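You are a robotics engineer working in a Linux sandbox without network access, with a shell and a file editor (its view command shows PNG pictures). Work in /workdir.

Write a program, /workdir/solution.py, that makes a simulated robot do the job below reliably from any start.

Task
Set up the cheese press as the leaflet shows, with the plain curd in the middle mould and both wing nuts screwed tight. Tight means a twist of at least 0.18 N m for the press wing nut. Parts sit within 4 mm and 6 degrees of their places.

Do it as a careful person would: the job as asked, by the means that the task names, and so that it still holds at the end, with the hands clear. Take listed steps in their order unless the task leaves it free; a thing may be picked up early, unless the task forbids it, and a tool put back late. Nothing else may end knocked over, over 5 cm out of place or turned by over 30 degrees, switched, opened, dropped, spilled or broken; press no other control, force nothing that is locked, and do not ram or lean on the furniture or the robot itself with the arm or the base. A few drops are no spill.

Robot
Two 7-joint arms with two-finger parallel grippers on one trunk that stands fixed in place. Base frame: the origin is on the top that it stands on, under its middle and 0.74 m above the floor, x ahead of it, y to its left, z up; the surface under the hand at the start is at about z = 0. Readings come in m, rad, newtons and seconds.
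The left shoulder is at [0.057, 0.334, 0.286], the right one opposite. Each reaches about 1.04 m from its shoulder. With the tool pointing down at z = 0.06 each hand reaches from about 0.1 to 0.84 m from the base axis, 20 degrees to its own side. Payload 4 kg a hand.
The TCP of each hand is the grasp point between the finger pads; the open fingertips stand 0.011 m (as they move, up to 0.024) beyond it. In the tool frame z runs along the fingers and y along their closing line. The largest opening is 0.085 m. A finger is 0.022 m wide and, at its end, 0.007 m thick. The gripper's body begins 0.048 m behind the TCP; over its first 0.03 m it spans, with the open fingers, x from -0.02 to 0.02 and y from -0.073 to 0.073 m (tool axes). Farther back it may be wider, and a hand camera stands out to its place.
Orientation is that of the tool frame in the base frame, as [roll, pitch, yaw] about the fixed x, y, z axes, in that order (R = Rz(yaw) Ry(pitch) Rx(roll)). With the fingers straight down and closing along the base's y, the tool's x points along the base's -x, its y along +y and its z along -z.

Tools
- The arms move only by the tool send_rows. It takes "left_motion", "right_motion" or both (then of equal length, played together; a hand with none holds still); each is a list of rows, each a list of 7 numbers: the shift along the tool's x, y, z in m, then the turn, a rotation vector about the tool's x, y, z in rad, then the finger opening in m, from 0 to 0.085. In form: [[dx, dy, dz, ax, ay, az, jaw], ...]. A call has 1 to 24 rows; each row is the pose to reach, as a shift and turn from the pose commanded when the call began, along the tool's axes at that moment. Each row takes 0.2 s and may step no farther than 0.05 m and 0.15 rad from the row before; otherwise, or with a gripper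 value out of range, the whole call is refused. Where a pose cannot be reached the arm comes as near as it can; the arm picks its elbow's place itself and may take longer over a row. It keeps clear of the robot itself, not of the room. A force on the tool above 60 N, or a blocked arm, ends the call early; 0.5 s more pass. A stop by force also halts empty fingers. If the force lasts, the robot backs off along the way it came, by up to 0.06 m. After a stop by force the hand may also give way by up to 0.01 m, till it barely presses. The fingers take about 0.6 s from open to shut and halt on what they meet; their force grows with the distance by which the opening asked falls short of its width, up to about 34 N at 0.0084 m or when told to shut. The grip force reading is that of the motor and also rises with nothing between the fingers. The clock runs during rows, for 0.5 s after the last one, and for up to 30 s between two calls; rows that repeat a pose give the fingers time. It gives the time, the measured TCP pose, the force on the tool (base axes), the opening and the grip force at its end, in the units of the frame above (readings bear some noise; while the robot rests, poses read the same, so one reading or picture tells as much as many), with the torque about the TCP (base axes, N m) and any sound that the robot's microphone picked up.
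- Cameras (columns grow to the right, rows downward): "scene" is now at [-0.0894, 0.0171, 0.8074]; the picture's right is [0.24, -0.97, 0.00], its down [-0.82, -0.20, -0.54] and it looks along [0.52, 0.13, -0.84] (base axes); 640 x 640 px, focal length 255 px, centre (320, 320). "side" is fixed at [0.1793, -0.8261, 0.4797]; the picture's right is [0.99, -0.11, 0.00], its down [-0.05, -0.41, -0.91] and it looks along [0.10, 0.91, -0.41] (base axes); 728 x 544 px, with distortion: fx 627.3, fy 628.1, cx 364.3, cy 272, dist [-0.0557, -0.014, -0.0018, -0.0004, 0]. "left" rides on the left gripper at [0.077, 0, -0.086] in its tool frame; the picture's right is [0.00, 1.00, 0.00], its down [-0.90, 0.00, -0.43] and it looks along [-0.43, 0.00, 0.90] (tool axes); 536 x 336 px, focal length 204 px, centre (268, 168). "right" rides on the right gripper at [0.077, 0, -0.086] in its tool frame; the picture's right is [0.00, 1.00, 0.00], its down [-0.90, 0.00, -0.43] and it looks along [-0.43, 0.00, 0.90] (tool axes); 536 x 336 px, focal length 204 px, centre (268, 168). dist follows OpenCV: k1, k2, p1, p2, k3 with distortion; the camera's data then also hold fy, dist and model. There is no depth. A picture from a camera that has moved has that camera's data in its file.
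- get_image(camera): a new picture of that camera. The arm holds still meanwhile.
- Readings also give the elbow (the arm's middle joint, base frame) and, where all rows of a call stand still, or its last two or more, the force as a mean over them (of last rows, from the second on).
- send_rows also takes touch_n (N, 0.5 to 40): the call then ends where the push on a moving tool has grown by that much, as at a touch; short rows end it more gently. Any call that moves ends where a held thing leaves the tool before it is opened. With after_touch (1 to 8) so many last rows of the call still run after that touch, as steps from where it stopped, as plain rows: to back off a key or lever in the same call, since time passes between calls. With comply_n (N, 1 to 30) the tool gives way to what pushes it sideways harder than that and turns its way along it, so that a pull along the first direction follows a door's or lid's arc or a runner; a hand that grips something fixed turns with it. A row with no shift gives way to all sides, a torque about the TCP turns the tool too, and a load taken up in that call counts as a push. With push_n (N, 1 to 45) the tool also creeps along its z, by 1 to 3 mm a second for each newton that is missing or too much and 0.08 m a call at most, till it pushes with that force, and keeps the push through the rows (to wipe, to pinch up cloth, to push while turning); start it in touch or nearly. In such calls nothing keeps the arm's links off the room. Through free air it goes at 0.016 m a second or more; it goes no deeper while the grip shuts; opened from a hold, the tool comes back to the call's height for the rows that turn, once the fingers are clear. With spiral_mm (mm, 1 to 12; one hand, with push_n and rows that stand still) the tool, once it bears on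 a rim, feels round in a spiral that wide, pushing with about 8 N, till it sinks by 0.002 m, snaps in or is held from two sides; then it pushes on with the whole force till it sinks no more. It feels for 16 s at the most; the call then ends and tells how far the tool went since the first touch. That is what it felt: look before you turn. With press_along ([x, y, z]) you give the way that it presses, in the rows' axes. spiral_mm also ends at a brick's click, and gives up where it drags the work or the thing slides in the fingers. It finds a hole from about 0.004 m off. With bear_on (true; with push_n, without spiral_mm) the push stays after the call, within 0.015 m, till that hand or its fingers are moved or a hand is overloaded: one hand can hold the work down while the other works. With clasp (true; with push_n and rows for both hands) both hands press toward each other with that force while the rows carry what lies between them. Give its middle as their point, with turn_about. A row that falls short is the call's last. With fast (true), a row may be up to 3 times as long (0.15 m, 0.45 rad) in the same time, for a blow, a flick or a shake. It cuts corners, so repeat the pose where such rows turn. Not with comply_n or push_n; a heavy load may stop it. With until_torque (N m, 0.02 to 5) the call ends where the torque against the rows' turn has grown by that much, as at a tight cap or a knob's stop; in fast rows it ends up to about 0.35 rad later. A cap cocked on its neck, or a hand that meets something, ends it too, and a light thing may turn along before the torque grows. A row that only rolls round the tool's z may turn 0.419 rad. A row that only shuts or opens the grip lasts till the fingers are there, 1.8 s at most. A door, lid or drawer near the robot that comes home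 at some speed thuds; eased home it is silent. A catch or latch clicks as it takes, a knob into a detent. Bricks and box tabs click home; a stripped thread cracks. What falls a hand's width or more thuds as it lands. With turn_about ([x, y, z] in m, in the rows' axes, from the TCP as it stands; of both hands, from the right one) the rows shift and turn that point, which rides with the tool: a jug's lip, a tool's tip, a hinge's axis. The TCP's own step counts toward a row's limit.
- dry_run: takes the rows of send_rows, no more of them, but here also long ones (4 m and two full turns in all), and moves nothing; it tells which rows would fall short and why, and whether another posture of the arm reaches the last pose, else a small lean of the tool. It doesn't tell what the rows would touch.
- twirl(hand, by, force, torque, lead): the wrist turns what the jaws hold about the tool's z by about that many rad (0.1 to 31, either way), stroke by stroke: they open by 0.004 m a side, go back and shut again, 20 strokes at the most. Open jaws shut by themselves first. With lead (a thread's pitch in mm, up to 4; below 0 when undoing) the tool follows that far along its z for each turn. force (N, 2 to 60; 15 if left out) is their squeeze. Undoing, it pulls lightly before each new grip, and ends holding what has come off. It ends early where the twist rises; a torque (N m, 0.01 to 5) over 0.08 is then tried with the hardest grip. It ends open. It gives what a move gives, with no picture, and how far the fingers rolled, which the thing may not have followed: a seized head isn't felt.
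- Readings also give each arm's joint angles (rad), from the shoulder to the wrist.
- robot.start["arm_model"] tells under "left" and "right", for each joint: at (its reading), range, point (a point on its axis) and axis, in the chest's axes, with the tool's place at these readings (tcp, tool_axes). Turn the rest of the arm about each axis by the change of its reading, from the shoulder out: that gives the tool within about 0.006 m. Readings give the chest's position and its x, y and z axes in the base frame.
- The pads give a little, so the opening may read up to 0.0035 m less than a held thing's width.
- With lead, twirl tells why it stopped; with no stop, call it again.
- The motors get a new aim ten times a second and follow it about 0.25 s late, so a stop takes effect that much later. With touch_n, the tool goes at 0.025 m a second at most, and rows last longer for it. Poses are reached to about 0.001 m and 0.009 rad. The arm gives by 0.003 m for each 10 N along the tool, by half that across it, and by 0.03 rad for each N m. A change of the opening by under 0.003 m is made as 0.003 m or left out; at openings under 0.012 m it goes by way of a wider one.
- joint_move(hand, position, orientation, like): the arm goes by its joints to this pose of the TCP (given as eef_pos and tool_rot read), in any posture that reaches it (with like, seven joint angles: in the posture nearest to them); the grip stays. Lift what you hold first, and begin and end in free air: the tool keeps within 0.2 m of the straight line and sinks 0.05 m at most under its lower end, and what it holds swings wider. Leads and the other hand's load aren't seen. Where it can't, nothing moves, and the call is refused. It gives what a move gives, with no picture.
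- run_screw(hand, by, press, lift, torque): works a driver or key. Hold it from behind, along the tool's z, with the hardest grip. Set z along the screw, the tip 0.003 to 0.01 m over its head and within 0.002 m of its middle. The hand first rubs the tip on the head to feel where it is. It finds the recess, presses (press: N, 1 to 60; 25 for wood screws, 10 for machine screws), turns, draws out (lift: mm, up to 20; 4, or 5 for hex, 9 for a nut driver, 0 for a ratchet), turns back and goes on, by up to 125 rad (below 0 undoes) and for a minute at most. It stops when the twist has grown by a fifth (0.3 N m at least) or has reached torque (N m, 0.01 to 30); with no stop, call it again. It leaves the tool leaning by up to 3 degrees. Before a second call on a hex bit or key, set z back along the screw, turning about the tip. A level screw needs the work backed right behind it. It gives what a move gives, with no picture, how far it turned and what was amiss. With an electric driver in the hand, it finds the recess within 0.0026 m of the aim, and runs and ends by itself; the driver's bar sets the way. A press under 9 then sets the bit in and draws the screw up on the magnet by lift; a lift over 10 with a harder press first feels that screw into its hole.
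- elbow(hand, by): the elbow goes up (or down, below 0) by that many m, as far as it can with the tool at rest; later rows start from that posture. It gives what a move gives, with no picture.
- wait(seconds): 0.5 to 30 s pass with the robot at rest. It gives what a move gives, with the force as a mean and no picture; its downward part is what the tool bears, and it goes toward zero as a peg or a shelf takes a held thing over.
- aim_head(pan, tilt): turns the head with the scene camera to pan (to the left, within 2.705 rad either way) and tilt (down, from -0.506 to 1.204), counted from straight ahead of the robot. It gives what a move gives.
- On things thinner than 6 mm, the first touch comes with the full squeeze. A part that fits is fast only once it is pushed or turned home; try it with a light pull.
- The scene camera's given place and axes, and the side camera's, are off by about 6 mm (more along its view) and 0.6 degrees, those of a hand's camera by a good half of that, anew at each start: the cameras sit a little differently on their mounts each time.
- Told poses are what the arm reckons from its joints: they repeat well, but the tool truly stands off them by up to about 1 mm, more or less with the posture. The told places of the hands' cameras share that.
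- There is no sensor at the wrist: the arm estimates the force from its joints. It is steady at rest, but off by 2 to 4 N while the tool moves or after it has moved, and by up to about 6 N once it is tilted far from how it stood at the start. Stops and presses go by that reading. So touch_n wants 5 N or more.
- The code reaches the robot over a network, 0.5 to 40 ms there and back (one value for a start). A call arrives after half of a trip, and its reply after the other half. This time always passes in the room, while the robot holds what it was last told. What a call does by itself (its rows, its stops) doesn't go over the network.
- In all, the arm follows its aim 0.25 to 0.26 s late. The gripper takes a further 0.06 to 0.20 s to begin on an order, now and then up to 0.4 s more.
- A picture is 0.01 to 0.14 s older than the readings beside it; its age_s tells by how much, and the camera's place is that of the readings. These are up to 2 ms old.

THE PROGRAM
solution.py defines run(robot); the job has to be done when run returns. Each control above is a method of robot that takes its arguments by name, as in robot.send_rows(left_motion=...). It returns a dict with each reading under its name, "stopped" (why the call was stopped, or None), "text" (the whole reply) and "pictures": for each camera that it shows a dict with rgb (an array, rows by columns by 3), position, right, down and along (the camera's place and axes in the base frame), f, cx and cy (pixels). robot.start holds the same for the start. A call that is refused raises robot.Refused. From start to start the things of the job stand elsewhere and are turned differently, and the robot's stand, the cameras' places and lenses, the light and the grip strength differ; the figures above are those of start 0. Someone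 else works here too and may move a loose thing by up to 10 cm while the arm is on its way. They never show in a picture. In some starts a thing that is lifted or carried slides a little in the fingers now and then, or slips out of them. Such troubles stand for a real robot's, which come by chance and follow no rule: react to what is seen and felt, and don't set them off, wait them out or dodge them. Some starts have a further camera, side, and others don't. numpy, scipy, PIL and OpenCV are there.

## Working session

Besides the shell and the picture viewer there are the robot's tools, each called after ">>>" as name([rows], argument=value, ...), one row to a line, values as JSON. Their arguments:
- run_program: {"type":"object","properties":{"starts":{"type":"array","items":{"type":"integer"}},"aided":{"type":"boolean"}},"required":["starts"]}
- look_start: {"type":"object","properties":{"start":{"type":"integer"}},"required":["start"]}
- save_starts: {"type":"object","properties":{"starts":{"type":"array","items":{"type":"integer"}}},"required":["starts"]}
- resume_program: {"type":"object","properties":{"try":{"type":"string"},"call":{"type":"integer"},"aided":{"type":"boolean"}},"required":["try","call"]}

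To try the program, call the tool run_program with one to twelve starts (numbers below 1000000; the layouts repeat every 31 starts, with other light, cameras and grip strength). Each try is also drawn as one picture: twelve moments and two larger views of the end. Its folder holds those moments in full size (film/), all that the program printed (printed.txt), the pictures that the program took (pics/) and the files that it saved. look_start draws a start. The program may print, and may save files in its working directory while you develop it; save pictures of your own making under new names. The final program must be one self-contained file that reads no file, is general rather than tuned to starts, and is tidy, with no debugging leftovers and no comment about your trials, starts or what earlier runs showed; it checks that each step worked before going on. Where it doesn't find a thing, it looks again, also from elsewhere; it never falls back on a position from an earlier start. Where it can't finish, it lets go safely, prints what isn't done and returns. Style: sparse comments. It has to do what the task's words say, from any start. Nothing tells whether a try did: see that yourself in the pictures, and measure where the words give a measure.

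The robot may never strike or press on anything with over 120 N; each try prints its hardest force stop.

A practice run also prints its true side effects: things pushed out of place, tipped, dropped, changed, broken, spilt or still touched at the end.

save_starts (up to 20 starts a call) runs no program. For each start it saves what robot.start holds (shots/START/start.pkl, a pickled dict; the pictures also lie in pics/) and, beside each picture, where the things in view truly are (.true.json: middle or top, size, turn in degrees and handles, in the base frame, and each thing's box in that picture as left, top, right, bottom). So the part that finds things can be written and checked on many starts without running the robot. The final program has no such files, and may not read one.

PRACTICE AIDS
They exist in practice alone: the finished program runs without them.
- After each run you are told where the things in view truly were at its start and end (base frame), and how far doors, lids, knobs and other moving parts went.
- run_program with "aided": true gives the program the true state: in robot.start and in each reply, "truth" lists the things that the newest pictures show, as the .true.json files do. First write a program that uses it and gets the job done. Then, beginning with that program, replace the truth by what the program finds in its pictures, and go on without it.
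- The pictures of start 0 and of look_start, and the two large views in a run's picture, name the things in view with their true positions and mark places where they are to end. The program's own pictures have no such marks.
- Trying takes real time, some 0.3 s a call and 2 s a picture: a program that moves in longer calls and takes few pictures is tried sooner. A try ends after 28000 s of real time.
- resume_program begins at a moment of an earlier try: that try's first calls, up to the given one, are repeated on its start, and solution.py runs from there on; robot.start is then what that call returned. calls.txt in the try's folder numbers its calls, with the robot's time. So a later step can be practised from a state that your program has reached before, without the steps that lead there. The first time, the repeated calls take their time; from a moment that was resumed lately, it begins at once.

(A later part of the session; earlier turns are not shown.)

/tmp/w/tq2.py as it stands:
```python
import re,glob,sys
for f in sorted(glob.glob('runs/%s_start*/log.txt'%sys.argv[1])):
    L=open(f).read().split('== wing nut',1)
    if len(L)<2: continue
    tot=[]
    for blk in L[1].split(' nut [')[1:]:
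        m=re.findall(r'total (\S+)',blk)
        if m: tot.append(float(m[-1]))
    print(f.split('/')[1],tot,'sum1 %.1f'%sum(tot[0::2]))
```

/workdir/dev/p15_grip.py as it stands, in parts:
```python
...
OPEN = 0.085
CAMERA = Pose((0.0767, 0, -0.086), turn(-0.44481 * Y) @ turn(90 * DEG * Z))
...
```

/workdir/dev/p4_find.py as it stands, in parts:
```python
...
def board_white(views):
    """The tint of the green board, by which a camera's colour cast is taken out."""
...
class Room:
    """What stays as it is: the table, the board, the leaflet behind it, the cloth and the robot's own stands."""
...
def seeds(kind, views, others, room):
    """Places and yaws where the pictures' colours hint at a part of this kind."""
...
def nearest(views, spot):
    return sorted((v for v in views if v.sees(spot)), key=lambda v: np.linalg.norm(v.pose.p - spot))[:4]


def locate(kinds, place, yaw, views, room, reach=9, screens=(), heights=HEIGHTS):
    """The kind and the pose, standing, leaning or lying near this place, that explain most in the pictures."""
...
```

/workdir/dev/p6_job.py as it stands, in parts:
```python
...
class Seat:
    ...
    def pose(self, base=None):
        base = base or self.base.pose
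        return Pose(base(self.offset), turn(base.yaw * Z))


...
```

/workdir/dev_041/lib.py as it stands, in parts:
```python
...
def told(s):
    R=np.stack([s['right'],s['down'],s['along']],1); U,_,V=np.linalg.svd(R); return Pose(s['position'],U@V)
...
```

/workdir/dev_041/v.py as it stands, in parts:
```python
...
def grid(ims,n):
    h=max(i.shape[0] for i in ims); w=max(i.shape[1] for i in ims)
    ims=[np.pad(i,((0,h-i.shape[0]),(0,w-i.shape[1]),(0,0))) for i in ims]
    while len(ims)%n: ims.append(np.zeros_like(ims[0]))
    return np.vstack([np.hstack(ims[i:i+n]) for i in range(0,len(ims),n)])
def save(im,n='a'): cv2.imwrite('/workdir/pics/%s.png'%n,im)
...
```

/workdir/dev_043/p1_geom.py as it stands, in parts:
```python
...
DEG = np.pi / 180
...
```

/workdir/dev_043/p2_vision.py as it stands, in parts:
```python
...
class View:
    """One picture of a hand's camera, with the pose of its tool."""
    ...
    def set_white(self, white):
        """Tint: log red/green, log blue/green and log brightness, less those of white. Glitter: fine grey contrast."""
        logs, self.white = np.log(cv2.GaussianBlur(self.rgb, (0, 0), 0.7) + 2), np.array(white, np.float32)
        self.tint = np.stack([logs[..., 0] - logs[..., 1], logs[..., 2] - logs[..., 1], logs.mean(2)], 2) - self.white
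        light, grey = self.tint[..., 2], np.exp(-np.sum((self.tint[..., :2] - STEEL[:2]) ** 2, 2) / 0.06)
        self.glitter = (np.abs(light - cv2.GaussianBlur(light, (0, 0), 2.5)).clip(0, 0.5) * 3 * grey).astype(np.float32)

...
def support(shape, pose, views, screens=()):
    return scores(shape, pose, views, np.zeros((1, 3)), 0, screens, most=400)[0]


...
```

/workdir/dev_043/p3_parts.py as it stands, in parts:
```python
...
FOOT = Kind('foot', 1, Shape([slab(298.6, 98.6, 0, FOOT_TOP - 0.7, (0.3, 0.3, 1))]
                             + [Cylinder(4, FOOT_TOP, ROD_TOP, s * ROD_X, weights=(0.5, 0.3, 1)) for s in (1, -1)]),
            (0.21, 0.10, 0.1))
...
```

>>> run_program(starts=[2070,3009,3010,3024,3025,3026,3027,3028,3029,3030,3031,3032])

```text
start 2070: the program ran to its end; ended at 2437 s after 1651 calls; force stops 0; side effects: none; picture: runs/044_start2070/film.png
truly, at the start (base frame, m): cheese press foot middle [0.38, 0.1, 0.088], turned -90.0 degrees; whey pan middle [0.495, 0.375, 0.014], turned -90.0 degrees; draining plate middle [0.405, 0.39, 0.016], turned -90.0 degrees; cheese mould middle [0.491, -0.072, 0.03], turned -97.0 degrees; chilli curd middle [0.371, -0.262, 0.021], turned -158.0 degrees; cheese follower middle [0.497, 0.016, 0.024], turned 8.0 degrees; cheese mould middle [0.486, -0.204, 0.03], turned -162.0 degrees; plain curd middle [0.394, -0.337, 0.019], turned -92.0 degrees; cheese follower middle [0.33, -0.337, 0.022], turned -71.0 degrees; cheese mould middle [0.526, -0.333, 0.027], turned 136.0 degrees; herb curd middle [0.4, -0.105, 0.021], turned -125.0 degrees; cheese follower middle [0.128, -0.145, 0.016], turned 154.0 degrees; wooden press bar middle [0.312, 0.37, 0.025], turned -90.0 degrees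; red press bar middle [0.252, 0.37, 0.022], turned -90.0 degrees; press spring middle [0.151, 0.076, 0.012], turned 78.0 degrees; brass press washer middle [0.255, -0.096, 0.017], turned -90.0 degrees
truly, at the end (base frame, m): cheese press foot middle [0.38, 0.1, 0.088], turned -90.0 degrees; whey pan middle [0.38, 0.101, 0.037], turned -90.0 degrees; draining plate middle [0.38, 0.101, 0.043], turned -90.0 degrees; cheese mould middle [0.38, 0.167, 0.069], turned -113.0 degrees; chilli curd middle [0.379, 0.168, 0.065], turned -137.0 degrees; cheese follower middle [0.378, 0.167, 0.094], turned 23.0 degrees; cheese mould middle [0.379, 0.101, 0.069], turned -119.0 degrees; plain curd middle [0.38, 0.1, 0.064], turned -63.0 degrees; cheese follower middle [0.379, 0.036, 0.093], turned -27.0 degrees; cheese mould middle [0.379, 0.035, 0.069], turned -164.0 degrees; herb curd middle [0.379, 0.035, 0.064], turned -124.0 degrees; cheese follower middle [0.378, 0.1, 0.093], turned -162.0 degrees; wooden press bar middle [0.38, 0.1, 0.116], turned -90.0 degrees; red press bar middle [0.38, 0.102, 0.151], turned -90.0 degrees; press spring middle [0.381, 0.229, 0.136], turned 128.0 degrees; brass press washer middle [0.381, 0.229, 0.158], turned -42.0 degrees

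start 3009: the program ran to its end; ended at 2031 s after 1406 calls; force stops 0; side effects: none; picture: runs/044_start3009/film.png
truly, at the start (base frame, m): cheese press foot middle [0.38, 0.0, 0.088], turned -90.0 degrees; whey pan middle [0.495, 0.275, 0.014], turned -90.0 degrees; draining plate middle [0.405, 0.29, 0.016], turned -90.0 degrees; cheese mould middle [0.495, -0.21, 0.03], turned -90.0 degrees; chilli curd middle [0.415, -0.295, 0.021], turned -90.0 degrees; cheese follower middle [0.484, -0.009, 0.024], turned -43.0 degrees; cheese mould middle [0.495, -0.295, 0.03], turned -90.0 degrees; plain curd middle [0.415, -0.38, 0.021], turned -90.0 degrees; cheese follower middle [0.335, -0.295, 0.024], turned -90.0 degrees; cheese mould middle [0.487, -0.427, 0.03], turned 77.0 degrees; herb curd middle [0.352, -0.221, 0.021], turned 88.0 degrees; cheese follower middle [0.322, -0.418, 0.024], turned 52.0 degrees; wooden press bar middle [0.312, 0.27, 0.025], turned -90.0 degrees; red press bar middle [0.252, 0.27, 0.022], turned -90.0 degrees; press spring middle [0.123, 0.028, 0.012], turned -29.0 degrees; brass press washer middle [0.255, -0.196, 0.017], turned -90.0 degrees
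truly, at the end (base frame, m): cheese press foot middle [0.379, 0.0, 0.088], turned -90.0 degrees; whey pan middle [0.379, 0.0, 0.037], turned -90.0 degrees; draining plate middle [0.379, 0.001, 0.043], turned -90.0 degrees; cheese mould middle [0.378, 0.068, 0.069], turned -60.0 degrees; chilli curd middle [0.378, 0.068, 0.065], turned -80.0 degrees; cheese follower middle [0.378, 0.068, 0.093], turned -43.0 degrees; cheese mould middle [0.378, -0.065, 0.069], turned -107.0 degrees; plain curd middle [0.378, 0.002, 0.064], turned -50.0 degrees; cheese follower middle [0.379, 0.002, 0.093], turned -45.0 degrees; cheese mould middle [0.378, 0.002, 0.069], turned 136.0 degrees; herb curd middle [0.378, -0.064, 0.064], turned 72.0 degrees; cheese follower middle [0.379, -0.064, 0.093], turned 81.0 degrees; wooden press bar middle [0.38, 0.0, 0.116], turned -90.0 degrees; red press bar middle [0.38, 0.001, 0.151], turned -90.0 degrees; press spring middle [0.38, -0.126, 0.135], turned -71.0 degrees; brass press washer middle [0.38, 0.128, 0.158], turned -60.0 degrees

start 3010: the program ran to its end; ended at 1808 s after 1254 calls; force stops 0; side effects: none; picture: runs/044_start3010/film.png
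truly, at the start (base frame, m): cheese press foot middle [0.38, 0.0, 0.088], turned -90.0 degrees; whey pan middle [0.495, 0.275, 0.014], turned -90.0 degrees; draining plate middle [0.405, 0.29, 0.016], turned -90.0 degrees; cheese mould middle [0.495, -0.21, 0.03], turned -90.0 degrees; chilli curd middle [0.404, -0.272, 0.021], turned 119.0 degrees; cheese follower middle [0.335, -0.21, 0.024], turned -90.0 degrees; cheese mould middle [0.495, -0.295, 0.03], turned -90.0 degrees; plain curd middle [0.423, -0.367, 0.021], turned -36.0 degrees; cheese follower middle [0.335, -0.295, 0.024], turned -90.0 degrees; cheese mould middle [0.495, -0.38, 0.03], turned -90.0 degrees; herb curd middle [0.415, -0.21, 0.021], turned -90.0 degrees; cheese follower middle [0.345, -0.375, 0.024], turned 175.0 degrees; wooden press bar middle [0.312, 0.27, 0.025], turned -90.0 degrees; red press bar middle [0.252, 0.27, 0.022], turned -90.0 degrees; press spring middle [0.151, -0.09, 0.012], turned -65.0 degrees; brass press washer middle [0.255, -0.196, 0.017], turned -90.0 degrees
truly, at the end (base frame, m): cheese press foot middle [0.38, 0.0, 0.088], turned -90.0 degrees; whey pan middle [0.381, -0.001, 0.037], turned -90.0 degrees; draining plate middle [0.381, -0.001, 0.043], turned -90.0 degrees; cheese mould middle [0.382, -0.067, 0.069], turned -104.0 degrees; chilli curd middle [0.381, 0.065, 0.064], turned 134.0 degrees; cheese follower middle [0.381, 0.065, 0.093], turned -75.0 degrees; cheese mould middle [0.382, 0.065, 0.069], turned -31.0 degrees; plain curd middle [0.384, -0.002, 0.064], turned -3.0 degrees; cheese follower middle [0.383, -0.001, 0.093], turned -45.0 degrees; cheese mould middle [0.382, -0.001, 0.069], turned -45.0 degrees; herb curd middle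 [0.383, -0.068, 0.064], turned -91.0 degrees; cheese follower middle [0.382, -0.067, 0.093], turned -169.0 degrees; wooden press bar middle [0.38, 0.0, 0.116], turned -91.0 degrees; red press bar middle [0.38, 0.0, 0.151], turned -90.0 degrees; press spring middle [0.38, -0.127, 0.135], turned -106.0 degrees; brass press washer middle [0.381, 0.128, 0.158], turned -60.0 degrees

start 3024: the program ran to its end; ended at 1804 s after 1333 calls; force stops 0; side effects: none; picture: runs/044_start3024/film.png
truly, at the start (base frame, m): cheese press foot middle [0.38, 0.1, 0.088], turned -90.0 degrees; whey pan middle [0.495, 0.375, 0.014], turned -90.0 degrees; draining plate middle [0.405, 0.39, 0.016], turned -90.0 degrees; cheese mould middle [0.495, -0.11, 0.03], turned -90.0 degrees; chilli curd middle [0.427, -0.205, 0.021], turned -70.0 degrees; cheese follower middle [0.335, -0.11, 0.024], turned -90.0 degrees; cheese mould middle [0.495, -0.195, 0.03], turned -90.0 degrees; plain curd middle [0.424, -0.307, 0.021], turned 113.0 degrees; cheese follower middle [0.157, -0.041, 0.016], turned -38.0 degrees; cheese mould middle [0.504, -0.346, 0.026], turned 161.0 degrees; herb curd middle [0.474, 0.05, 0.021], turned 8.0 degrees; cheese follower middle [0.346, -0.315, 0.024], turned -34.0 degrees; wooden press bar middle [0.312, 0.37, 0.025], turned -90.0 degrees; red press bar middle [0.252, 0.37, 0.022], turned -90.0 degrees; press spring middle [0.242, 0.146, 0.02], turned -146.0 degrees; brass press washer middle [0.255, -0.096, 0.017], turned -90.0 degrees
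truly, at the end (base frame, m): cheese press foot middle [0.38, 0.1, 0.088], turned -90.0 degrees; whey pan middle [0.38, 0.1, 0.037], turned -90.0 degrees; draining plate middle [0.381, 0.099, 0.043], turned -90.0 degrees; cheese mould middle [0.38, 0.165, 0.069], turned -105.0 degrees; chilli curd middle [0.38, 0.166, 0.064], turned -58.0 degrees; cheese follower middle [0.379, 0.165, 0.093], turned -60.0 degrees; cheese mould middle [0.38, 0.099, 0.069], turned -30.0 degrees; plain curd middle [0.38, 0.099, 0.064], turned 138.0 degrees; cheese follower middle [0.379, 0.1, 0.093], turned -53.0 degrees; cheese mould middle [0.38, 0.034, 0.069], turned -154.0 degrees; herb curd middle [0.382, 0.035, 0.064], turned 22.0 degrees; cheese follower middle [0.381, 0.034, 0.093], turned -34.0 degrees; wooden press bar middle [0.38, 0.1, 0.116], turned -90.0 degrees; red press bar middle [0.38, 0.1, 0.151], turned -90.0 degrees; press spring middle [0.381, 0.227, 0.136], turned -150.0 degrees; brass press washer middle [0.381, 0.228, 0.158], turned -45.0 degrees

start 3025: the program ran to its end; ended at 76 s after 38 calls; force stops 0; side effects: none; picture: runs/044_start3025/film.png
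truly, at the start (base frame, m): cheese press foot middle [0.38, 0.05, 0.088], turned -90.0 degrees; whey pan middle [0.495, 0.325, 0.014], turned -90.0 degrees; draining plate middle [0.397, 0.378, 0.016], turned -86.0 degrees; cheese mould middle [0.495, -0.16, 0.03], turned -90.0 degrees; chilli curd middle [0.415, -0.245, 0.021], turned -90.0 degrees; cheese follower middle [0.354, -0.163, 0.024], turned -24.0 degrees; cheese mould middle [0.495, -0.245, 0.03], turned -90.0 degrees; plain curd middle [0.389, -0.36, 0.021], turned -177.0 degrees; cheese follower middle [0.335, -0.245, 0.024], turned -90.0 degrees; cheese mould middle [0.512, -0.315, 0.03], turned 177.0 degrees; herb curd middle [0.479, 0.028, 0.021], turned -83.0 degrees; cheese follower middle [0.322, -0.333, 0.024], turned 123.0 degrees; wooden press bar middle [0.312, 0.32, 0.025], turned -90.0 degrees; red press bar middle [0.252, 0.32, 0.022], turned -90.0 degrees; press spring middle [0.202, -0.043, 0.012], turned -121.0 degrees; brass press washer middle [0.255, -0.146, 0.017], turned -90.0 degrees
truly, at the end (base frame, m): cheese press foot middle [0.38, 0.05, 0.088], turned -90.0 degrees; whey pan middle [0.495, 0.325, 0.014], turned -90.0 degrees; draining plate middle [0.397, 0.378, 0.016], turned -86.0 degrees; cheese mould middle [0.495, -0.16, 0.03], turned -90.0 degrees; chilli curd middle [0.415, -0.245, 0.021], turned -90.0 degrees; cheese follower middle [0.354, -0.163, 0.024], turned -24.0 degrees; cheese mould middle [0.495, -0.245, 0.03], turned -90.0 degrees; plain curd middle [0.389, -0.36, 0.021], turned -177.0 degrees; cheese follower middle [0.335, -0.245, 0.024], turned -90.0 degrees; cheese mould middle [0.512, -0.315, 0.03], turned 177.0 degrees; herb curd middle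 [0.479, 0.028, 0.021], turned -83.0 degrees; cheese follower middle [0.322, -0.333, 0.024], turned 123.0 degrees; wooden press bar middle [0.312, 0.32, 0.025], turned -90.0 degrees; red press bar middle [0.252, 0.32, 0.022], turned -90.0 degrees; press spring middle [0.202, -0.043, 0.012], turned -121.0 degrees; brass press washer middle [0.255, -0.146, 0.017], turned -90.0 degrees
Not finished: the right hand fell short

start 3026: the program ran to its end; ended at 1738 s after 1263 calls; force stops 0; side effects: none; picture: runs/044_start3026/film.png
truly, at the start (base frame, m): cheese press foot middle [0.33, 0.0, 0.088], turned -90.0 degrees; whey pan middle [0.445, 0.275, 0.014], turned -90.0 degrees; draining plate middle [0.355, 0.29, 0.016], turned -90.0 degrees; cheese mould middle [0.439, -0.171, 0.03], turned -134.0 degrees; chilli curd middle [0.365, -0.295, 0.021], turned -90.0 degrees; cheese follower middle [0.36, -0.223, 0.024], turned 68.0 degrees; cheese mould middle [0.445, -0.295, 0.03], turned -90.0 degrees; plain curd middle [0.295, -0.416, 0.021], turned 124.0 degrees; cheese follower middle [0.085, -0.238, 0.016], turned 32.0 degrees; cheese mould middle [0.469, -0.4, 0.03], turned 40.0 degrees; herb curd middle [0.439, -0.038, 0.021], turned -78.0 degrees; cheese follower middle [0.097, -0.156, 0.016], turned 134.0 degrees; wooden press bar middle [0.141, 0.301, 0.007], turned -89.0 degrees; red press bar middle [0.202, 0.27, 0.022], turned -90.0 degrees; press spring middle [0.199, -0.073, 0.02], turned 130.0 degrees; brass press washer middle [0.205, -0.196, 0.017], turned -90.0 degrees
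truly, at the end (base frame, m): cheese press foot middle [0.33, 0.0, 0.088], turned -90.0 degrees; whey pan middle [0.33, 0.0, 0.037], turned -90.0 degrees; draining plate middle [0.33, 0.002, 0.043], turned -90.0 degrees; cheese mould middle [0.329, 0.068, 0.069], turned -104.0 degrees; chilli curd middle [0.329, 0.069, 0.065], turned -78.0 degrees; cheese follower middle [0.329, 0.068, 0.094], turned 98.0 degrees; cheese mould middle [0.329, 0.002, 0.069], turned -45.0 degrees; plain curd middle [0.329, 0.0, 0.064], turned -178.0 degrees; cheese follower middle [0.329, -0.063, 0.093], turned 62.0 degrees; cheese mould middle [0.329, -0.064, 0.069], turned 86.0 degrees; herb curd middle [0.33, -0.064, 0.064], turned -81.0 degrees; cheese follower middle [0.33, 0.002, 0.093], turned 164.0 degrees; wooden press bar middle [0.329, 0.0, 0.116], turned -90.0 degrees; red press bar middle [0.33, 0.0, 0.151], turned -90.0 degrees; press spring middle [0.331, 0.128, 0.136], turned 161.0 degrees; brass press washer middle [0.33, 0.128, 0.158], turned -60.0 degrees

start 3027: the program ran to its end; ended at 1812 s after 1292 calls; force stops 0; side effects: none; picture: runs/044_start3027/film.png
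truly, at the start (base frame, m): cheese press foot middle [0.38, -0.05, 0.088], turned -90.0 degrees; whey pan middle [0.495, 0.225, 0.014], turned -90.0 degrees; draining plate middle [0.405, 0.24, 0.016], turned -90.0 degrees; cheese mould middle [0.488, -0.233, 0.03], turned -17.0 degrees; chilli curd middle [0.415, -0.345, 0.021], turned -90.0 degrees; cheese follower middle [0.335, -0.26, 0.024], turned -90.0 degrees; cheese mould middle [0.495, -0.345, 0.03], turned -90.0 degrees; plain curd middle [0.415, -0.43, 0.021], turned -90.0 degrees; cheese follower middle [0.337, -0.366, 0.024], turned -170.0 degrees; cheese mould middle [0.495, -0.43, 0.03], turned -90.0 degrees; herb curd middle [0.397, -0.273, 0.021], turned -92.0 degrees; cheese follower middle [0.324, -0.45, 0.024], turned -103.0 degrees; wooden press bar middle [0.298, 0.181, 0.025], turned -90.0 degrees; red press bar middle [0.252, 0.22, 0.022], turned -90.0 degrees; press spring middle [0.156, 0.006, 0.012], turned 21.0 degrees; brass press washer middle [0.255, -0.246, 0.017], turned -90.0 degrees
truly, at the end (base frame, m): cheese press foot middle [0.38, -0.05, 0.088], turned -90.0 degrees; whey pan middle [0.38, -0.05, 0.037], turned -90.0 degrees; draining plate middle [0.381, -0.048, 0.043], turned -90.0 degrees; cheese mould middle [0.382, 0.018, 0.069], turned 13.0 degrees; chilli curd middle [0.383, 0.017, 0.065], turned -54.0 degrees; cheese follower middle [0.383, -0.113, 0.093], turned -59.0 degrees; cheese mould middle [0.382, -0.048, 0.069], turned -45.0 degrees; plain curd middle [0.381, -0.047, 0.064], turned -38.0 degrees; cheese follower middle [0.382, 0.018, 0.093], turned -110.0 degrees; cheese mould middle [0.382, -0.114, 0.069], turned -45.0 degrees; herb curd middle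 [0.383, -0.114, 0.064], turned -81.0 degrees; cheese follower middle [0.382, -0.048, 0.093], turned -45.0 degrees; wooden press bar middle [0.379, -0.049, 0.116], turned -90.0 degrees; red press bar middle [0.381, -0.051, 0.151], turned -90.0 degrees; press spring middle [0.38, -0.177, 0.135], turned -35.0 degrees; brass press washer middle [0.381, 0.078, 0.158], turned -60.0 degrees

start 3028: the program ran to its end; ended at 1819 s after 1313 calls; force stops 0; side effects: none; picture: runs/044_start3028/film.png
truly, at the start (base frame, m): cheese press foot middle [0.38, 0.0, 0.088], turned -90.0 degrees; whey pan middle [0.495, 0.275, 0.014], turned -90.0 degrees; draining plate middle [0.405, 0.29, 0.016], turned -90.0 degrees; cheese mould middle [0.482, -0.175, 0.03], turned -79.0 degrees; chilli curd middle [0.419, -0.321, 0.021], turned -55.0 degrees; cheese follower middle [0.348, -0.229, 0.024], turned -102.0 degrees; cheese mould middle [0.495, -0.295, 0.03], turned -90.0 degrees; plain curd middle [0.392, -0.422, 0.021], turned 161.0 degrees; cheese follower middle [0.108, -0.185, 0.016], turned 87.0 degrees; cheese mould middle [0.498, -0.402, 0.03], turned -75.0 degrees; herb curd middle [0.486, 0.005, 0.021], turned 58.0 degrees; cheese follower middle [0.254, -0.44, 0.021], turned 76.0 degrees; wooden press bar middle [0.312, 0.27, 0.025], turned -90.0 degrees; red press bar middle [0.252, 0.27, 0.022], turned -90.0 degrees; press spring middle [0.258, -0.071, 0.02], turned 80.0 degrees; brass press washer middle [0.255, -0.196, 0.017], turned -90.0 degrees
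truly, at the end (base frame, m): cheese press foot middle [0.38, 0.001, 0.088], turned -90.0 degrees; whey pan middle [0.38, 0.0, 0.037], turned -90.0 degrees; draining plate middle [0.381, 0.001, 0.043], turned -90.0 degrees; cheese mould middle [0.381, 0.067, 0.069], turned -49.0 degrees; chilli curd middle [0.38, 0.068, 0.065], turned -29.0 degrees; cheese follower middle [0.38, 0.068, 0.094], turned -73.0 degrees; cheese mould middle [0.381, 0.002, 0.069], turned -51.0 degrees; plain curd middle [0.381, 0.002, 0.064], turned -153.0 degrees; cheese follower middle [0.381, 0.001, 0.093], turned 131.0 degrees; cheese mould middle [0.38, -0.065, 0.069], turned -31.0 degrees; herb curd middle [0.379, -0.064, 0.064], turned 58.0 degrees; cheese follower middle [0.379, -0.064, 0.093], turned 147.0 degrees; wooden press bar middle [0.38, 0.0, 0.116], turned -91.0 degrees; red press bar middle [0.38, 0.002, 0.151], turned -90.0 degrees; press spring middle [0.379, -0.126, 0.135], turned 67.0 degrees; brass press washer middle [0.381, 0.128, 0.158], turned -60.0 degrees

start 3029: the program ran to its end; ended at 2144 s after 1459 calls; force stops 0; side effects: none; picture: runs/044_start3029/film.png
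truly, at the start (base frame, m): cheese press foot middle [0.38, 0.1, 0.088], turned -90.0 degrees; whey pan middle [0.495, 0.375, 0.014], turned -90.0 degrees; draining plate middle [0.405, 0.39, 0.016], turned -90.0 degrees; cheese mould middle [0.487, -0.097, 0.03], turned -41.0 degrees; chilli curd middle [0.415, -0.195, 0.021], turned -90.0 degrees; cheese follower middle [0.335, -0.11, 0.024], turned -90.0 degrees; cheese mould middle [0.495, -0.195, 0.03], turned -90.0 degrees; plain curd middle [0.404, -0.264, 0.021], turned 53.0 degrees; cheese follower middle [0.318, -0.213, 0.024], turned -166.0 degrees; cheese mould middle [0.495, -0.28, 0.03], turned -90.0 degrees; herb curd middle [0.415, -0.11, 0.021], turned -90.0 degrees; cheese follower middle [0.335, -0.28, 0.024], turned -90.0 degrees; wooden press bar middle [0.312, 0.37, 0.025], turned -90.0 degrees; red press bar middle [0.252, 0.37, 0.022], turned -90.0 degrees; press spring middle [0.148, 0.093, 0.012], turned -119.0 degrees; brass press washer middle [0.255, -0.096, 0.017], turned -90.0 degrees
truly, at the end (base frame, m): cheese press foot middle [0.38, 0.1, 0.088], turned -90.0 degrees; whey pan middle [0.38, 0.101, 0.037], turned -90.0 degrees; draining plate middle [0.38, 0.102, 0.043], turned -90.0 degrees; cheese mould middle [0.379, 0.169, 0.069], turned -50.0 degrees; chilli curd middle [0.377, 0.168, 0.065], turned -78.0 degrees; cheese follower middle [0.378, 0.169, 0.094], turned -59.0 degrees; cheese mould middle [0.379, 0.103, 0.069], turned -60.0 degrees; plain curd middle [0.381, 0.103, 0.064], turned 79.0 degrees; cheese follower middle [0.378, 0.103, 0.093], turned -136.0 degrees; cheese mould middle [0.381, 0.036, 0.069], turned -60.0 degrees; herb curd middle [0.381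, 0.036, 0.064], turned -90.0 degrees; cheese follower middle [0.381, 0.037, 0.093], turned -90.0 degrees; wooden press bar middle [0.38, 0.1, 0.116], turned -90.0 degrees; red press bar middle [0.38, 0.101, 0.151], turned -90.0 degrees; press spring middle [0.38, -0.027, 0.135], turned -114.0 degrees; brass press washer middle [0.381, 0.228, 0.158], turned -23.0 degrees

start 3030: the program ran to its end; ended at 1616 s after 1181 calls; force stops 0; side effects: none; picture: runs/044_start3030/film.png
truly, at the start (base frame, m): cheese press foot middle [0.33, 0.1, 0.088], turned -90.0 degrees; whey pan middle [0.445, 0.375, 0.014], turned -90.0 degrees; draining plate middle [0.355, 0.39, 0.016], turned -90.0 degrees; cheese mould middle [0.449, 0.076, 0.03], turned 167.0 degrees; chilli curd middle [0.365, -0.195, 0.021], turned -90.0 degrees; cheese follower middle [0.304, -0.104, 0.024], turned -105.0 degrees; cheese mould middle [0.445, -0.195, 0.03], turned -90.0 degrees; plain curd middle [0.31, -0.344, 0.017], turned 85.0 degrees; cheese follower middle [0.266, -0.181, 0.024], turned 176.0 degrees; cheese mould middle [0.461, -0.303, 0.03], turned -162.0 degrees; herb curd middle [0.432, -0.034, 0.021], turned -148.0 degrees; cheese follower middle [0.371, -0.291, 0.024], turned 99.0 degrees; wooden press bar middle [0.262, 0.37, 0.025], turned -90.0 degrees; red press bar middle [0.202, 0.37, 0.022], turned -90.0 degrees; press spring middle [0.184, 0.118, 0.02], turned 142.0 degrees; brass press washer middle [0.205, -0.096, 0.017], turned -90.0 degrees
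truly, at the end (base frame, m): cheese press foot middle [0.33, 0.1, 0.088], turned -90.0 degrees; whey pan middle [0.329, 0.1, 0.037], turned -90.0 degrees; draining plate middle [0.329, 0.102, 0.043], turned -90.0 degrees; cheese mould middle [0.329, 0.168, 0.069], turned -178.0 degrees; chilli curd middle [0.33, 0.168, 0.065], turned -80.0 degrees; cheese follower middle [0.33, 0.168, 0.093], turned -90.0 degrees; cheese mould middle [0.33, 0.102, 0.069], turned -60.0 degrees; plain curd middle [0.33, 0.102, 0.064], turned 101.0 degrees; cheese follower middle [0.33, 0.102, 0.093], turned -169.0 degrees; cheese mould middle [0.33, 0.035, 0.069], turned -117.0 degrees; herb curd middle [0.33, 0.035, 0.064], turned -143.0 degrees; cheese follower middle [0.33, 0.035, 0.093], turned 113.0 degrees; wooden press bar middle [0.331, 0.1, 0.116], turned -90.0 degrees; red press bar middle [0.331, 0.101, 0.151], turned -90.0 degrees; press spring middle [0.33, 0.227, 0.136], turned 171.0 degrees; brass press washer middle [0.331, 0.228, 0.158], turned -30.0 degrees

start 3031: the program ran to its end; ended at 1963 s after 1363 calls; force stops 0; side effects: none; picture: runs/044_start3031/film.png
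truly, at the start (base frame, m): cheese press foot middle [0.38, 0.1, 0.088], turned -90.0 degrees; whey pan middle [0.495, 0.375, 0.014], turned -90.0 degrees; draining plate middle [0.405, 0.39, 0.016], turned -90.0 degrees; cheese mould middle [0.491, -0.072, 0.03], turned -97.0 degrees; chilli curd middle [0.371, -0.262, 0.021], turned -158.0 degrees; cheese follower middle [0.497, 0.016, 0.024], turned 8.0 degrees; cheese mould middle [0.486, -0.204, 0.03], turned -162.0 degrees; plain curd middle [0.394, -0.337, 0.019], turned -92.0 degrees; cheese follower middle [0.33, -0.337, 0.022], turned -71.0 degrees; cheese mould middle [0.526, -0.333, 0.027], turned 136.0 degrees; herb curd middle [0.4, -0.105, 0.021], turned -125.0 degrees; cheese follower middle [0.128, -0.145, 0.016], turned 154.0 degrees; wooden press bar middle [0.312, 0.37, 0.025], turned -90.0 degrees; red press bar middle [0.252, 0.37, 0.022], turned -90.0 degrees; press spring middle [0.151, 0.076, 0.012], turned 78.0 degrees; brass press washer middle [0.255, -0.096, 0.017], turned -90.0 degrees
truly, at the end (base frame, m): cheese press foot middle [0.38, 0.1, 0.088], turned -90.0 degrees; whey pan middle [0.38, 0.1, 0.037], turned -90.0 degrees; draining plate middle [0.381, 0.101, 0.043], turned -90.0 degrees; cheese mould middle [0.379, 0.168, 0.069], turned -112.0 degrees; chilli curd middle [0.379, 0.168, 0.065], turned -148.0 degrees; cheese follower middle [0.378, 0.167, 0.094], turned 23.0 degrees; cheese mould middle [0.38, 0.101, 0.069], turned -118.0 degrees; plain curd middle [0.381, 0.1, 0.064], turned -17.0 degrees; cheese follower middle [0.38, 0.037, 0.093], turned -26.0 degrees; cheese mould middle [0.381, 0.036, 0.069], turned 170.0 degrees; herb curd middle [0.382, 0.035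, 0.064], turned -123.0 degrees; cheese follower middle [0.379, 0.1, 0.093], turned -161.0 degrees; wooden press bar middle [0.38, 0.1, 0.116], turned -90.0 degrees; red press bar middle [0.38, 0.101, 0.151], turned -90.0 degrees; press spring middle [0.38, 0.227, 0.136], turned 119.0 degrees; brass press washer middle [0.381, 0.228, 0.158], turned -45.0 degrees

start 3032: the program ran to its end; ended at 1761 s after 1229 calls; force stops 0; side effects: none; picture: runs/044_start3032/film.png
truly, at the start (base frame, m): cheese press foot middle [0.374, -0.062, 0.088], turned -90.0 degrees; whey pan middle [0.487, 0.214, 0.014], turned -90.0 degrees; draining plate middle [0.397, 0.228, 0.016], turned -90.0 degrees; cheese mould middle [0.482, -0.212, 0.03], turned 168.0 degrees; chilli curd middle [0.411, -0.357, 0.021], turned -90.0 degrees; cheese follower middle [0.33, -0.272, 0.024], turned -90.0 degrees; cheese mould middle [0.491, -0.356, 0.03], turned -90.0 degrees; plain curd middle [0.403, -0.489, 0.021], turned -100.0 degrees; cheese follower middle [0.331, -0.357, 0.024], turned -90.0 degrees; cheese mould middle [0.491, -0.441, 0.03], turned -90.0 degrees; herb curd middle [0.41, -0.272, 0.021], turned -90.0 degrees; cheese follower middle [0.305, -0.457, 0.024], turned 93.0 degrees; wooden press bar middle [0.304, 0.208, 0.025], turned -90.0 degrees; red press bar middle [0.244, 0.207, 0.022], turned -90.0 degrees; press spring middle [0.232, -0.028, 0.02], turned 40.0 degrees; brass press washer middle [0.25, -0.259, 0.017], turned -90.0 degrees
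truly, at the end (base frame, m): cheese press foot middle [0.374, -0.062, 0.088], turned -90.0 degrees; whey pan middle [0.373, -0.062, 0.037], turned -90.0 degrees; draining plate middle [0.373, -0.061, 0.043], turned -90.0 degrees; cheese mould middle [0.374, 0.005, 0.069], turned -162.0 degrees; chilli curd middle [0.373, 0.005, 0.064], turned -56.0 degrees; cheese follower middle [0.374, 0.005, 0.093], turned -59.0 degrees; cheese mould middle [0.373, -0.062, 0.069], turned -45.0 degrees; plain curd middle [0.373, -0.061, 0.064], turned -43.0 degrees; cheese follower middle [0.374, -0.062, 0.093], turned -45.0 degrees; cheese mould middle [0.373, -0.128, 0.069], turned -45.0 degrees; herb curd middle [0.373, -0.128, 0.064], turned -78.0 degrees; cheese follower middle [0.373, -0.127, 0.093], turned 123.0 degrees; wooden press bar middle [0.374, -0.062, 0.116], turned -90.0 degrees; red press bar middle [0.375, -0.062, 0.151], turned -90.0 degrees; press spring middle [0.374, -0.189, 0.135], turned 7.0 degrees; brass press washer middle [0.374, 0.066, 0.158], turned -59.0 degrees
```

```bash
cd /workdir; cat runs/044_start3025/log.txt | cut -c1-220; tail -8 runs/044_start3025/calls.txt; ./py /tmp/w/tq2.py 044 | cut -c1-200; ./tr 044 2070 3009 3010 3024 3026 3027 3028 3029 3030 3031 3032 | grep -v " dry "
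```

```text
  22 left mount [-0.66  2.93  2.03] [-0.08 -0.06 -0.37] white [-0.18 -0.17  4.49]
  37    short [ 14.33 -20.99   1.19] [-0.08  0.46 41.71] [ 0.25 -0.22  0.23] [-2.41  0.47 -2.4   2.53 -0.22  0.64  1.1 ]
  38 end t 75.7
31 61.6 s send_rows
32 62.6 s wait
33 62.6 s get_image
34 64.8 s send_rows
35 65.9 s wait
36 65.9 s get_image
37 73.2 s send_rows
38 75.7 s send_rows
044_start2070 [8.2, 11.1, 2.5, 0.2] sum1 10.7
044_start3009 [7.4, 11.3, 3.4, 0.2] sum1 10.8
044_start3010 [6.3, 11.6, 4.6, 0.2] sum1 10.9
044_start3024 [6.2, 11.6, 4.5, 0.2] sum1 10.7
044_start3026 [8.3, 11.2, 2.4, 0.2] sum1 10.7
044_start3027 [7.2, 11.3, 3.5, 0.2] sum1 10.7
044_start3028 [8.2, 11.2, 2.5, 0.2] sum1 10.7
044_start3029 [8.3, 11.2, 2.5, 0.2] sum1 10.8
044_start3030 [7.2, 11.6, 3.6, 0.2] sum1 10.8
044_start3031 [8.2, 11.2, 2.5, 0.2] sum1 10.7
044_start3032 [6.2, 11.7, 4.6, 0.2] sum1 10.8
--- 2070
 104   TROUBLE row 6 (left hand): the held thing left the tool
 142   TROUBLE row 6 (left hand): the held thing left the tool
 343   TROUBLE the chilli curd is no longer there 
 489   TROUBLE row 5 (right hand): the held thing left the tool
 773   TROUBLE the spring is out of reach this way 
1022   TROUBLE the wing nut is out of reach this way 
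1061   TROUBLE the fingers missed the wing nut 
1095   TROUBLE the fingers missed the wing nut 
1148   TROUBLE the fingers missed the wing nut 
1177   TROUBLE the fingers missed the wing nut 
1215   TROUBLE row 14 (right hand): the held thing left the tool
--- 3009
 174   TROUBLE the mould is no longer there 
 394   TROUBLE row 1 (right hand): the held thing left the tool
 619   TROUBLE the wooden bar has slid in the fingers 
 692   TROUBLE row 4 (left hand): the held thing left the tool
 831   TROUBLE row 6 (right hand): the held thing left the tool
1047   TROUBLE row 5 (left hand): the held thing left the tool
--- 3010
  51   TROUBLE the whey pan lies otherwise than it seemed 
  90   TROUBLE the whey pan has slid in the fingers 
 200   TROUBLE the mould is no longer there 
 426   TROUBLE row 4 (right hand): the held thing left the tool
--- 3024
  59   TROUBLE row 5 (left hand): the held thing left the tool
 154   TROUBLE row 5 (left hand): the held thing left the tool
 705   TROUBLE the spring is out of reach this way 
 819   TROUBLE the red bar has slid in the fingers 
--- 3026
  66   TROUBLE the whey pan has slid in the fingers 
 304   TROUBLE row 4 (right hand): the held thing left the tool
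--- 3027
 394   TROUBLE the follower is no longer there 
 619   TROUBLE the spring lies otherwise than it seemed 
 735   TROUBLE the red bar has slid in the fingers 
--- 3028
 311   TROUBLE row 9 (right hand): the held thing left the tool
 406   TROUBLE row 4 (right hand): the held thing left the tool
 745   caught 34.39070505469374 [-0.3 -0.9 -0.1]
 747   caught 34.59070505469375 [-0.4 -0.6  1.5]
 749   caught 8.890705054693749 [ 0.4 -0.3  0.7]
 751   caught 8.890705054693749 [ 1.  -1.   0.9]
 766   caught 33.33251733265008 [-1.3 -1.3  0.1]
 768   caught 33.33251733265008 [ 1.1 -2.2 -0.1]
 770   caught 8.032517332650063 [ 3.1 -1.2  0.8]
 772   caught 7.732517332650068 [ 0.1 -0.1 -0.9]
 806   TROUBLE the red bar has slid in the fingers 
--- 3029
  65   TROUBLE the whey pan has slid in the fingers 
  97   TROUBLE the whey pan has slid in the fingers 
 390   TROUBLE row 5 (right hand): the held thing left the tool
 496   TROUBLE the herb curd is not in the fingers 
 732   TROUBLE the wooden bar has slid in the fingers 
 955   TROUBLE row 5 (left hand): the held thing left the tool
--- 3030
 840   touched short [-0.38  0.25  7.24]
 840   TROUBLE the fingers met something beside the wing nut 
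--- 3031
 211   TROUBLE the mould is no longer there 
 337   TROUBLE the plain curd lies otherwise than it seemed 
 522   TROUBLE the follower lies otherwise than it seemed 
 933   TROUBLE the fingers missed the wing nut 
--- 3032
  69   TROUBLE the whey pan has slid in the fingers 
```

View /workdir/runs/044_start3025/film.png

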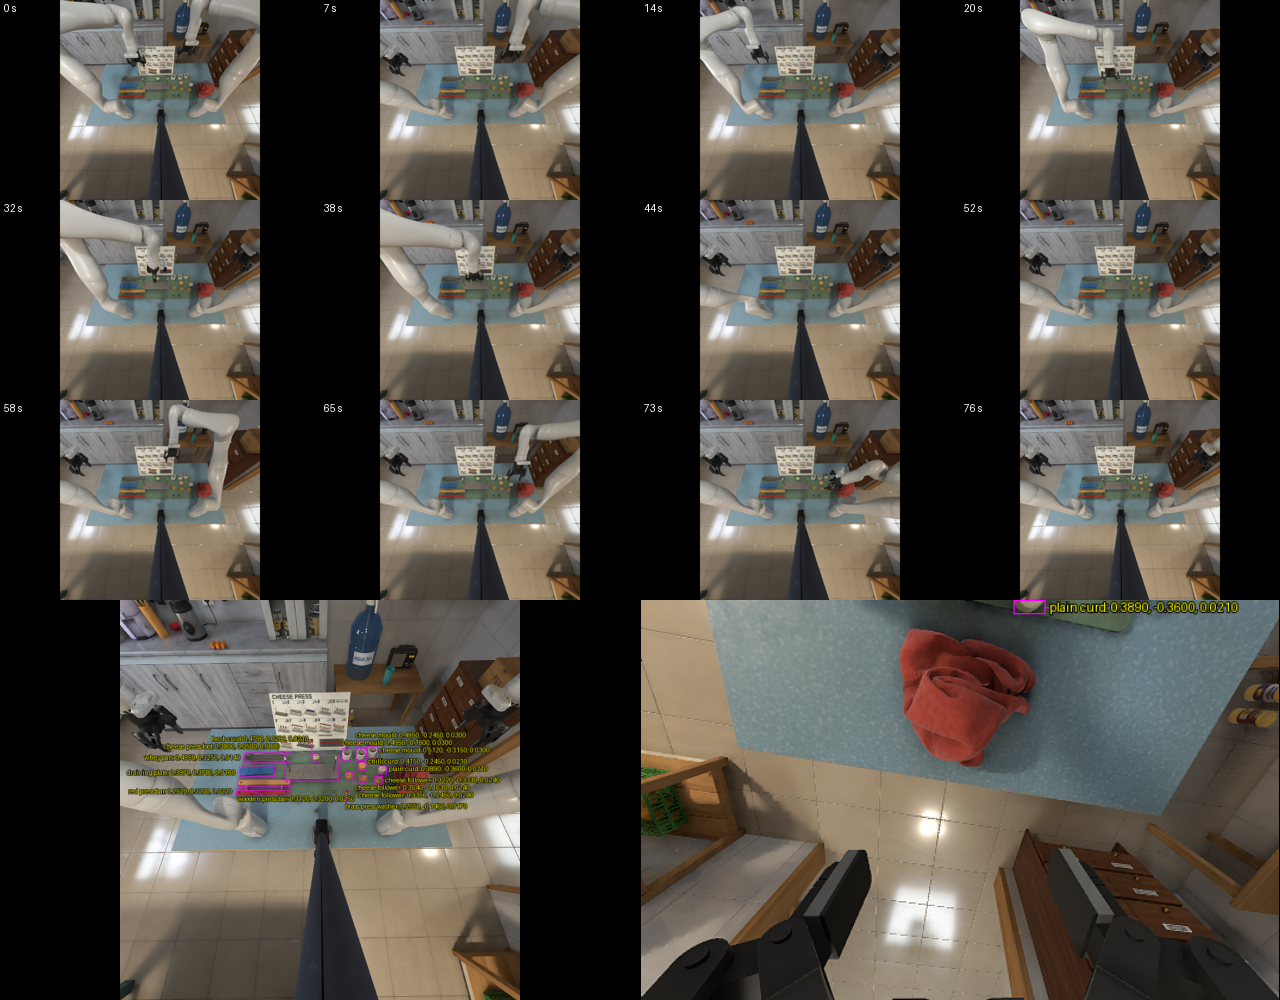

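```bash
cd /workdir && ls runs/044_start3025/pics | tr '\n' ' '; cat runs/044_start3025/pics/$(ls runs/044_start3025/pics | grep right | grep json | tail -1) | head -c 900
```

```text
000_left.json 000_left.png 000_right.json 000_right.png 000_scene.json 000_scene.png 000_side.json 000_side.png 009_left.json 009_left.png 012_left.json 012_left.png 016_left.json 016_left.png 019_left.json 019_left.png 023_left.json 023_left.png 027_left.json 027_left.png 034_right.json 034_right.png 038_right.json 038_right.png 041_right.json 041_right.png 045_right.json 045_right.png {"position": [0.2802, -0.2992, 0.346], "right": [0.0007, 1.0, -0.0047], "down": [0.997, -0.0011, -0.0781], "along": [-0.0781, -0.0046, -0.997], "f": 203.8, "cx": 268.0, "cy": 168.0, "age_s": 0.107}
```

```bash
cd /workdir && cat > /tmp/w/t_begin.py <<'E'
from dev.lib import *
import json
def own_views(d,hand,n=4):
    V=[]
    for f in [f for f in sorted(glob.glob(d+'/pics/*_%s.json'%hand),key=lambda f:int(os.path.basename(f).split('_')[0])) if '000_' not in f][:n]:
        s=json.load(open(f)); cam=told(s); s['rgb']=cv2.imread(f[:-4]+'png')[...,::-1]
        V.append(View(s,cam*CAMERA.inv,OPEN,CAMERA))
    w=board_white(V)
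    for v in V: v.set_white(w)
    return V
if __name__=='__main__':
    d='/workdir/runs/044_start3025'
    for hand in ('left','right'):
        V=own_views(d,hand); room=Room(V); print(hand,V[0].white)
        for place,yaw in seeds(FOOT,V,[],room):
            t=locate([FOOT],place,yaw,V,room); print('  ',place,round(yaw/DEG),'->',t.pose.p,round(t.pose.yaw/DEG),'%.2f'%t.score,'%.2f'%support(t.shape,t.pose,nearest(V,t.middle)))
        t=locate([FOOT],np.array([0.38,0.05,0]),np.pi/2,V,room); print('  true',t.pose.p,t.score,support(t.shape,t.pose,nearest(V,t.middle)))
    save(np.vstack([grid([v.rgb[::-1,::-1,::-1].astype(np.uint8) for v in V[:2]],2),grid([v.rgb[::-1,::-1,::-1].astype(np.uint8) for v in V[2:]],2)]))
E
./py /tmp/w/t_begin.py
```

```text
left [-0.18 -0.17  4.49]
   [0.38 0.05 0.  ] 88 -> [0.38 0.05 0.01] 90 0.81 0.78
   [ 0.38 -0.1   0.  ] 88 -> [0.38 0.05 0.01] 90 0.82 0.78
   [0.38 0.19 0.  ] 88 -> [0.38 0.05 0.01] 90 0.77 0.73
  true [0.38 0.05 0.01] 0.8088253908731534 0.7665243011427645
right [ 0.03 -0.08  4.87]
   [0.38 0.05 0.  ] 88 -> [0.38 0.05 0.01] 90 0.27 0.84
   [0.44 0.19 0.  ] 40 -> [0.49 0.24 0.04] 39 0.06 0.00
   [ 0.03 -0.19  0.  ] 88 -> [ 0.02 -0.2   0.  ] 90 0.08 0.38
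  true [0.38 0.05 0.01] 0.26884570493920074 0.8396574745767017
```

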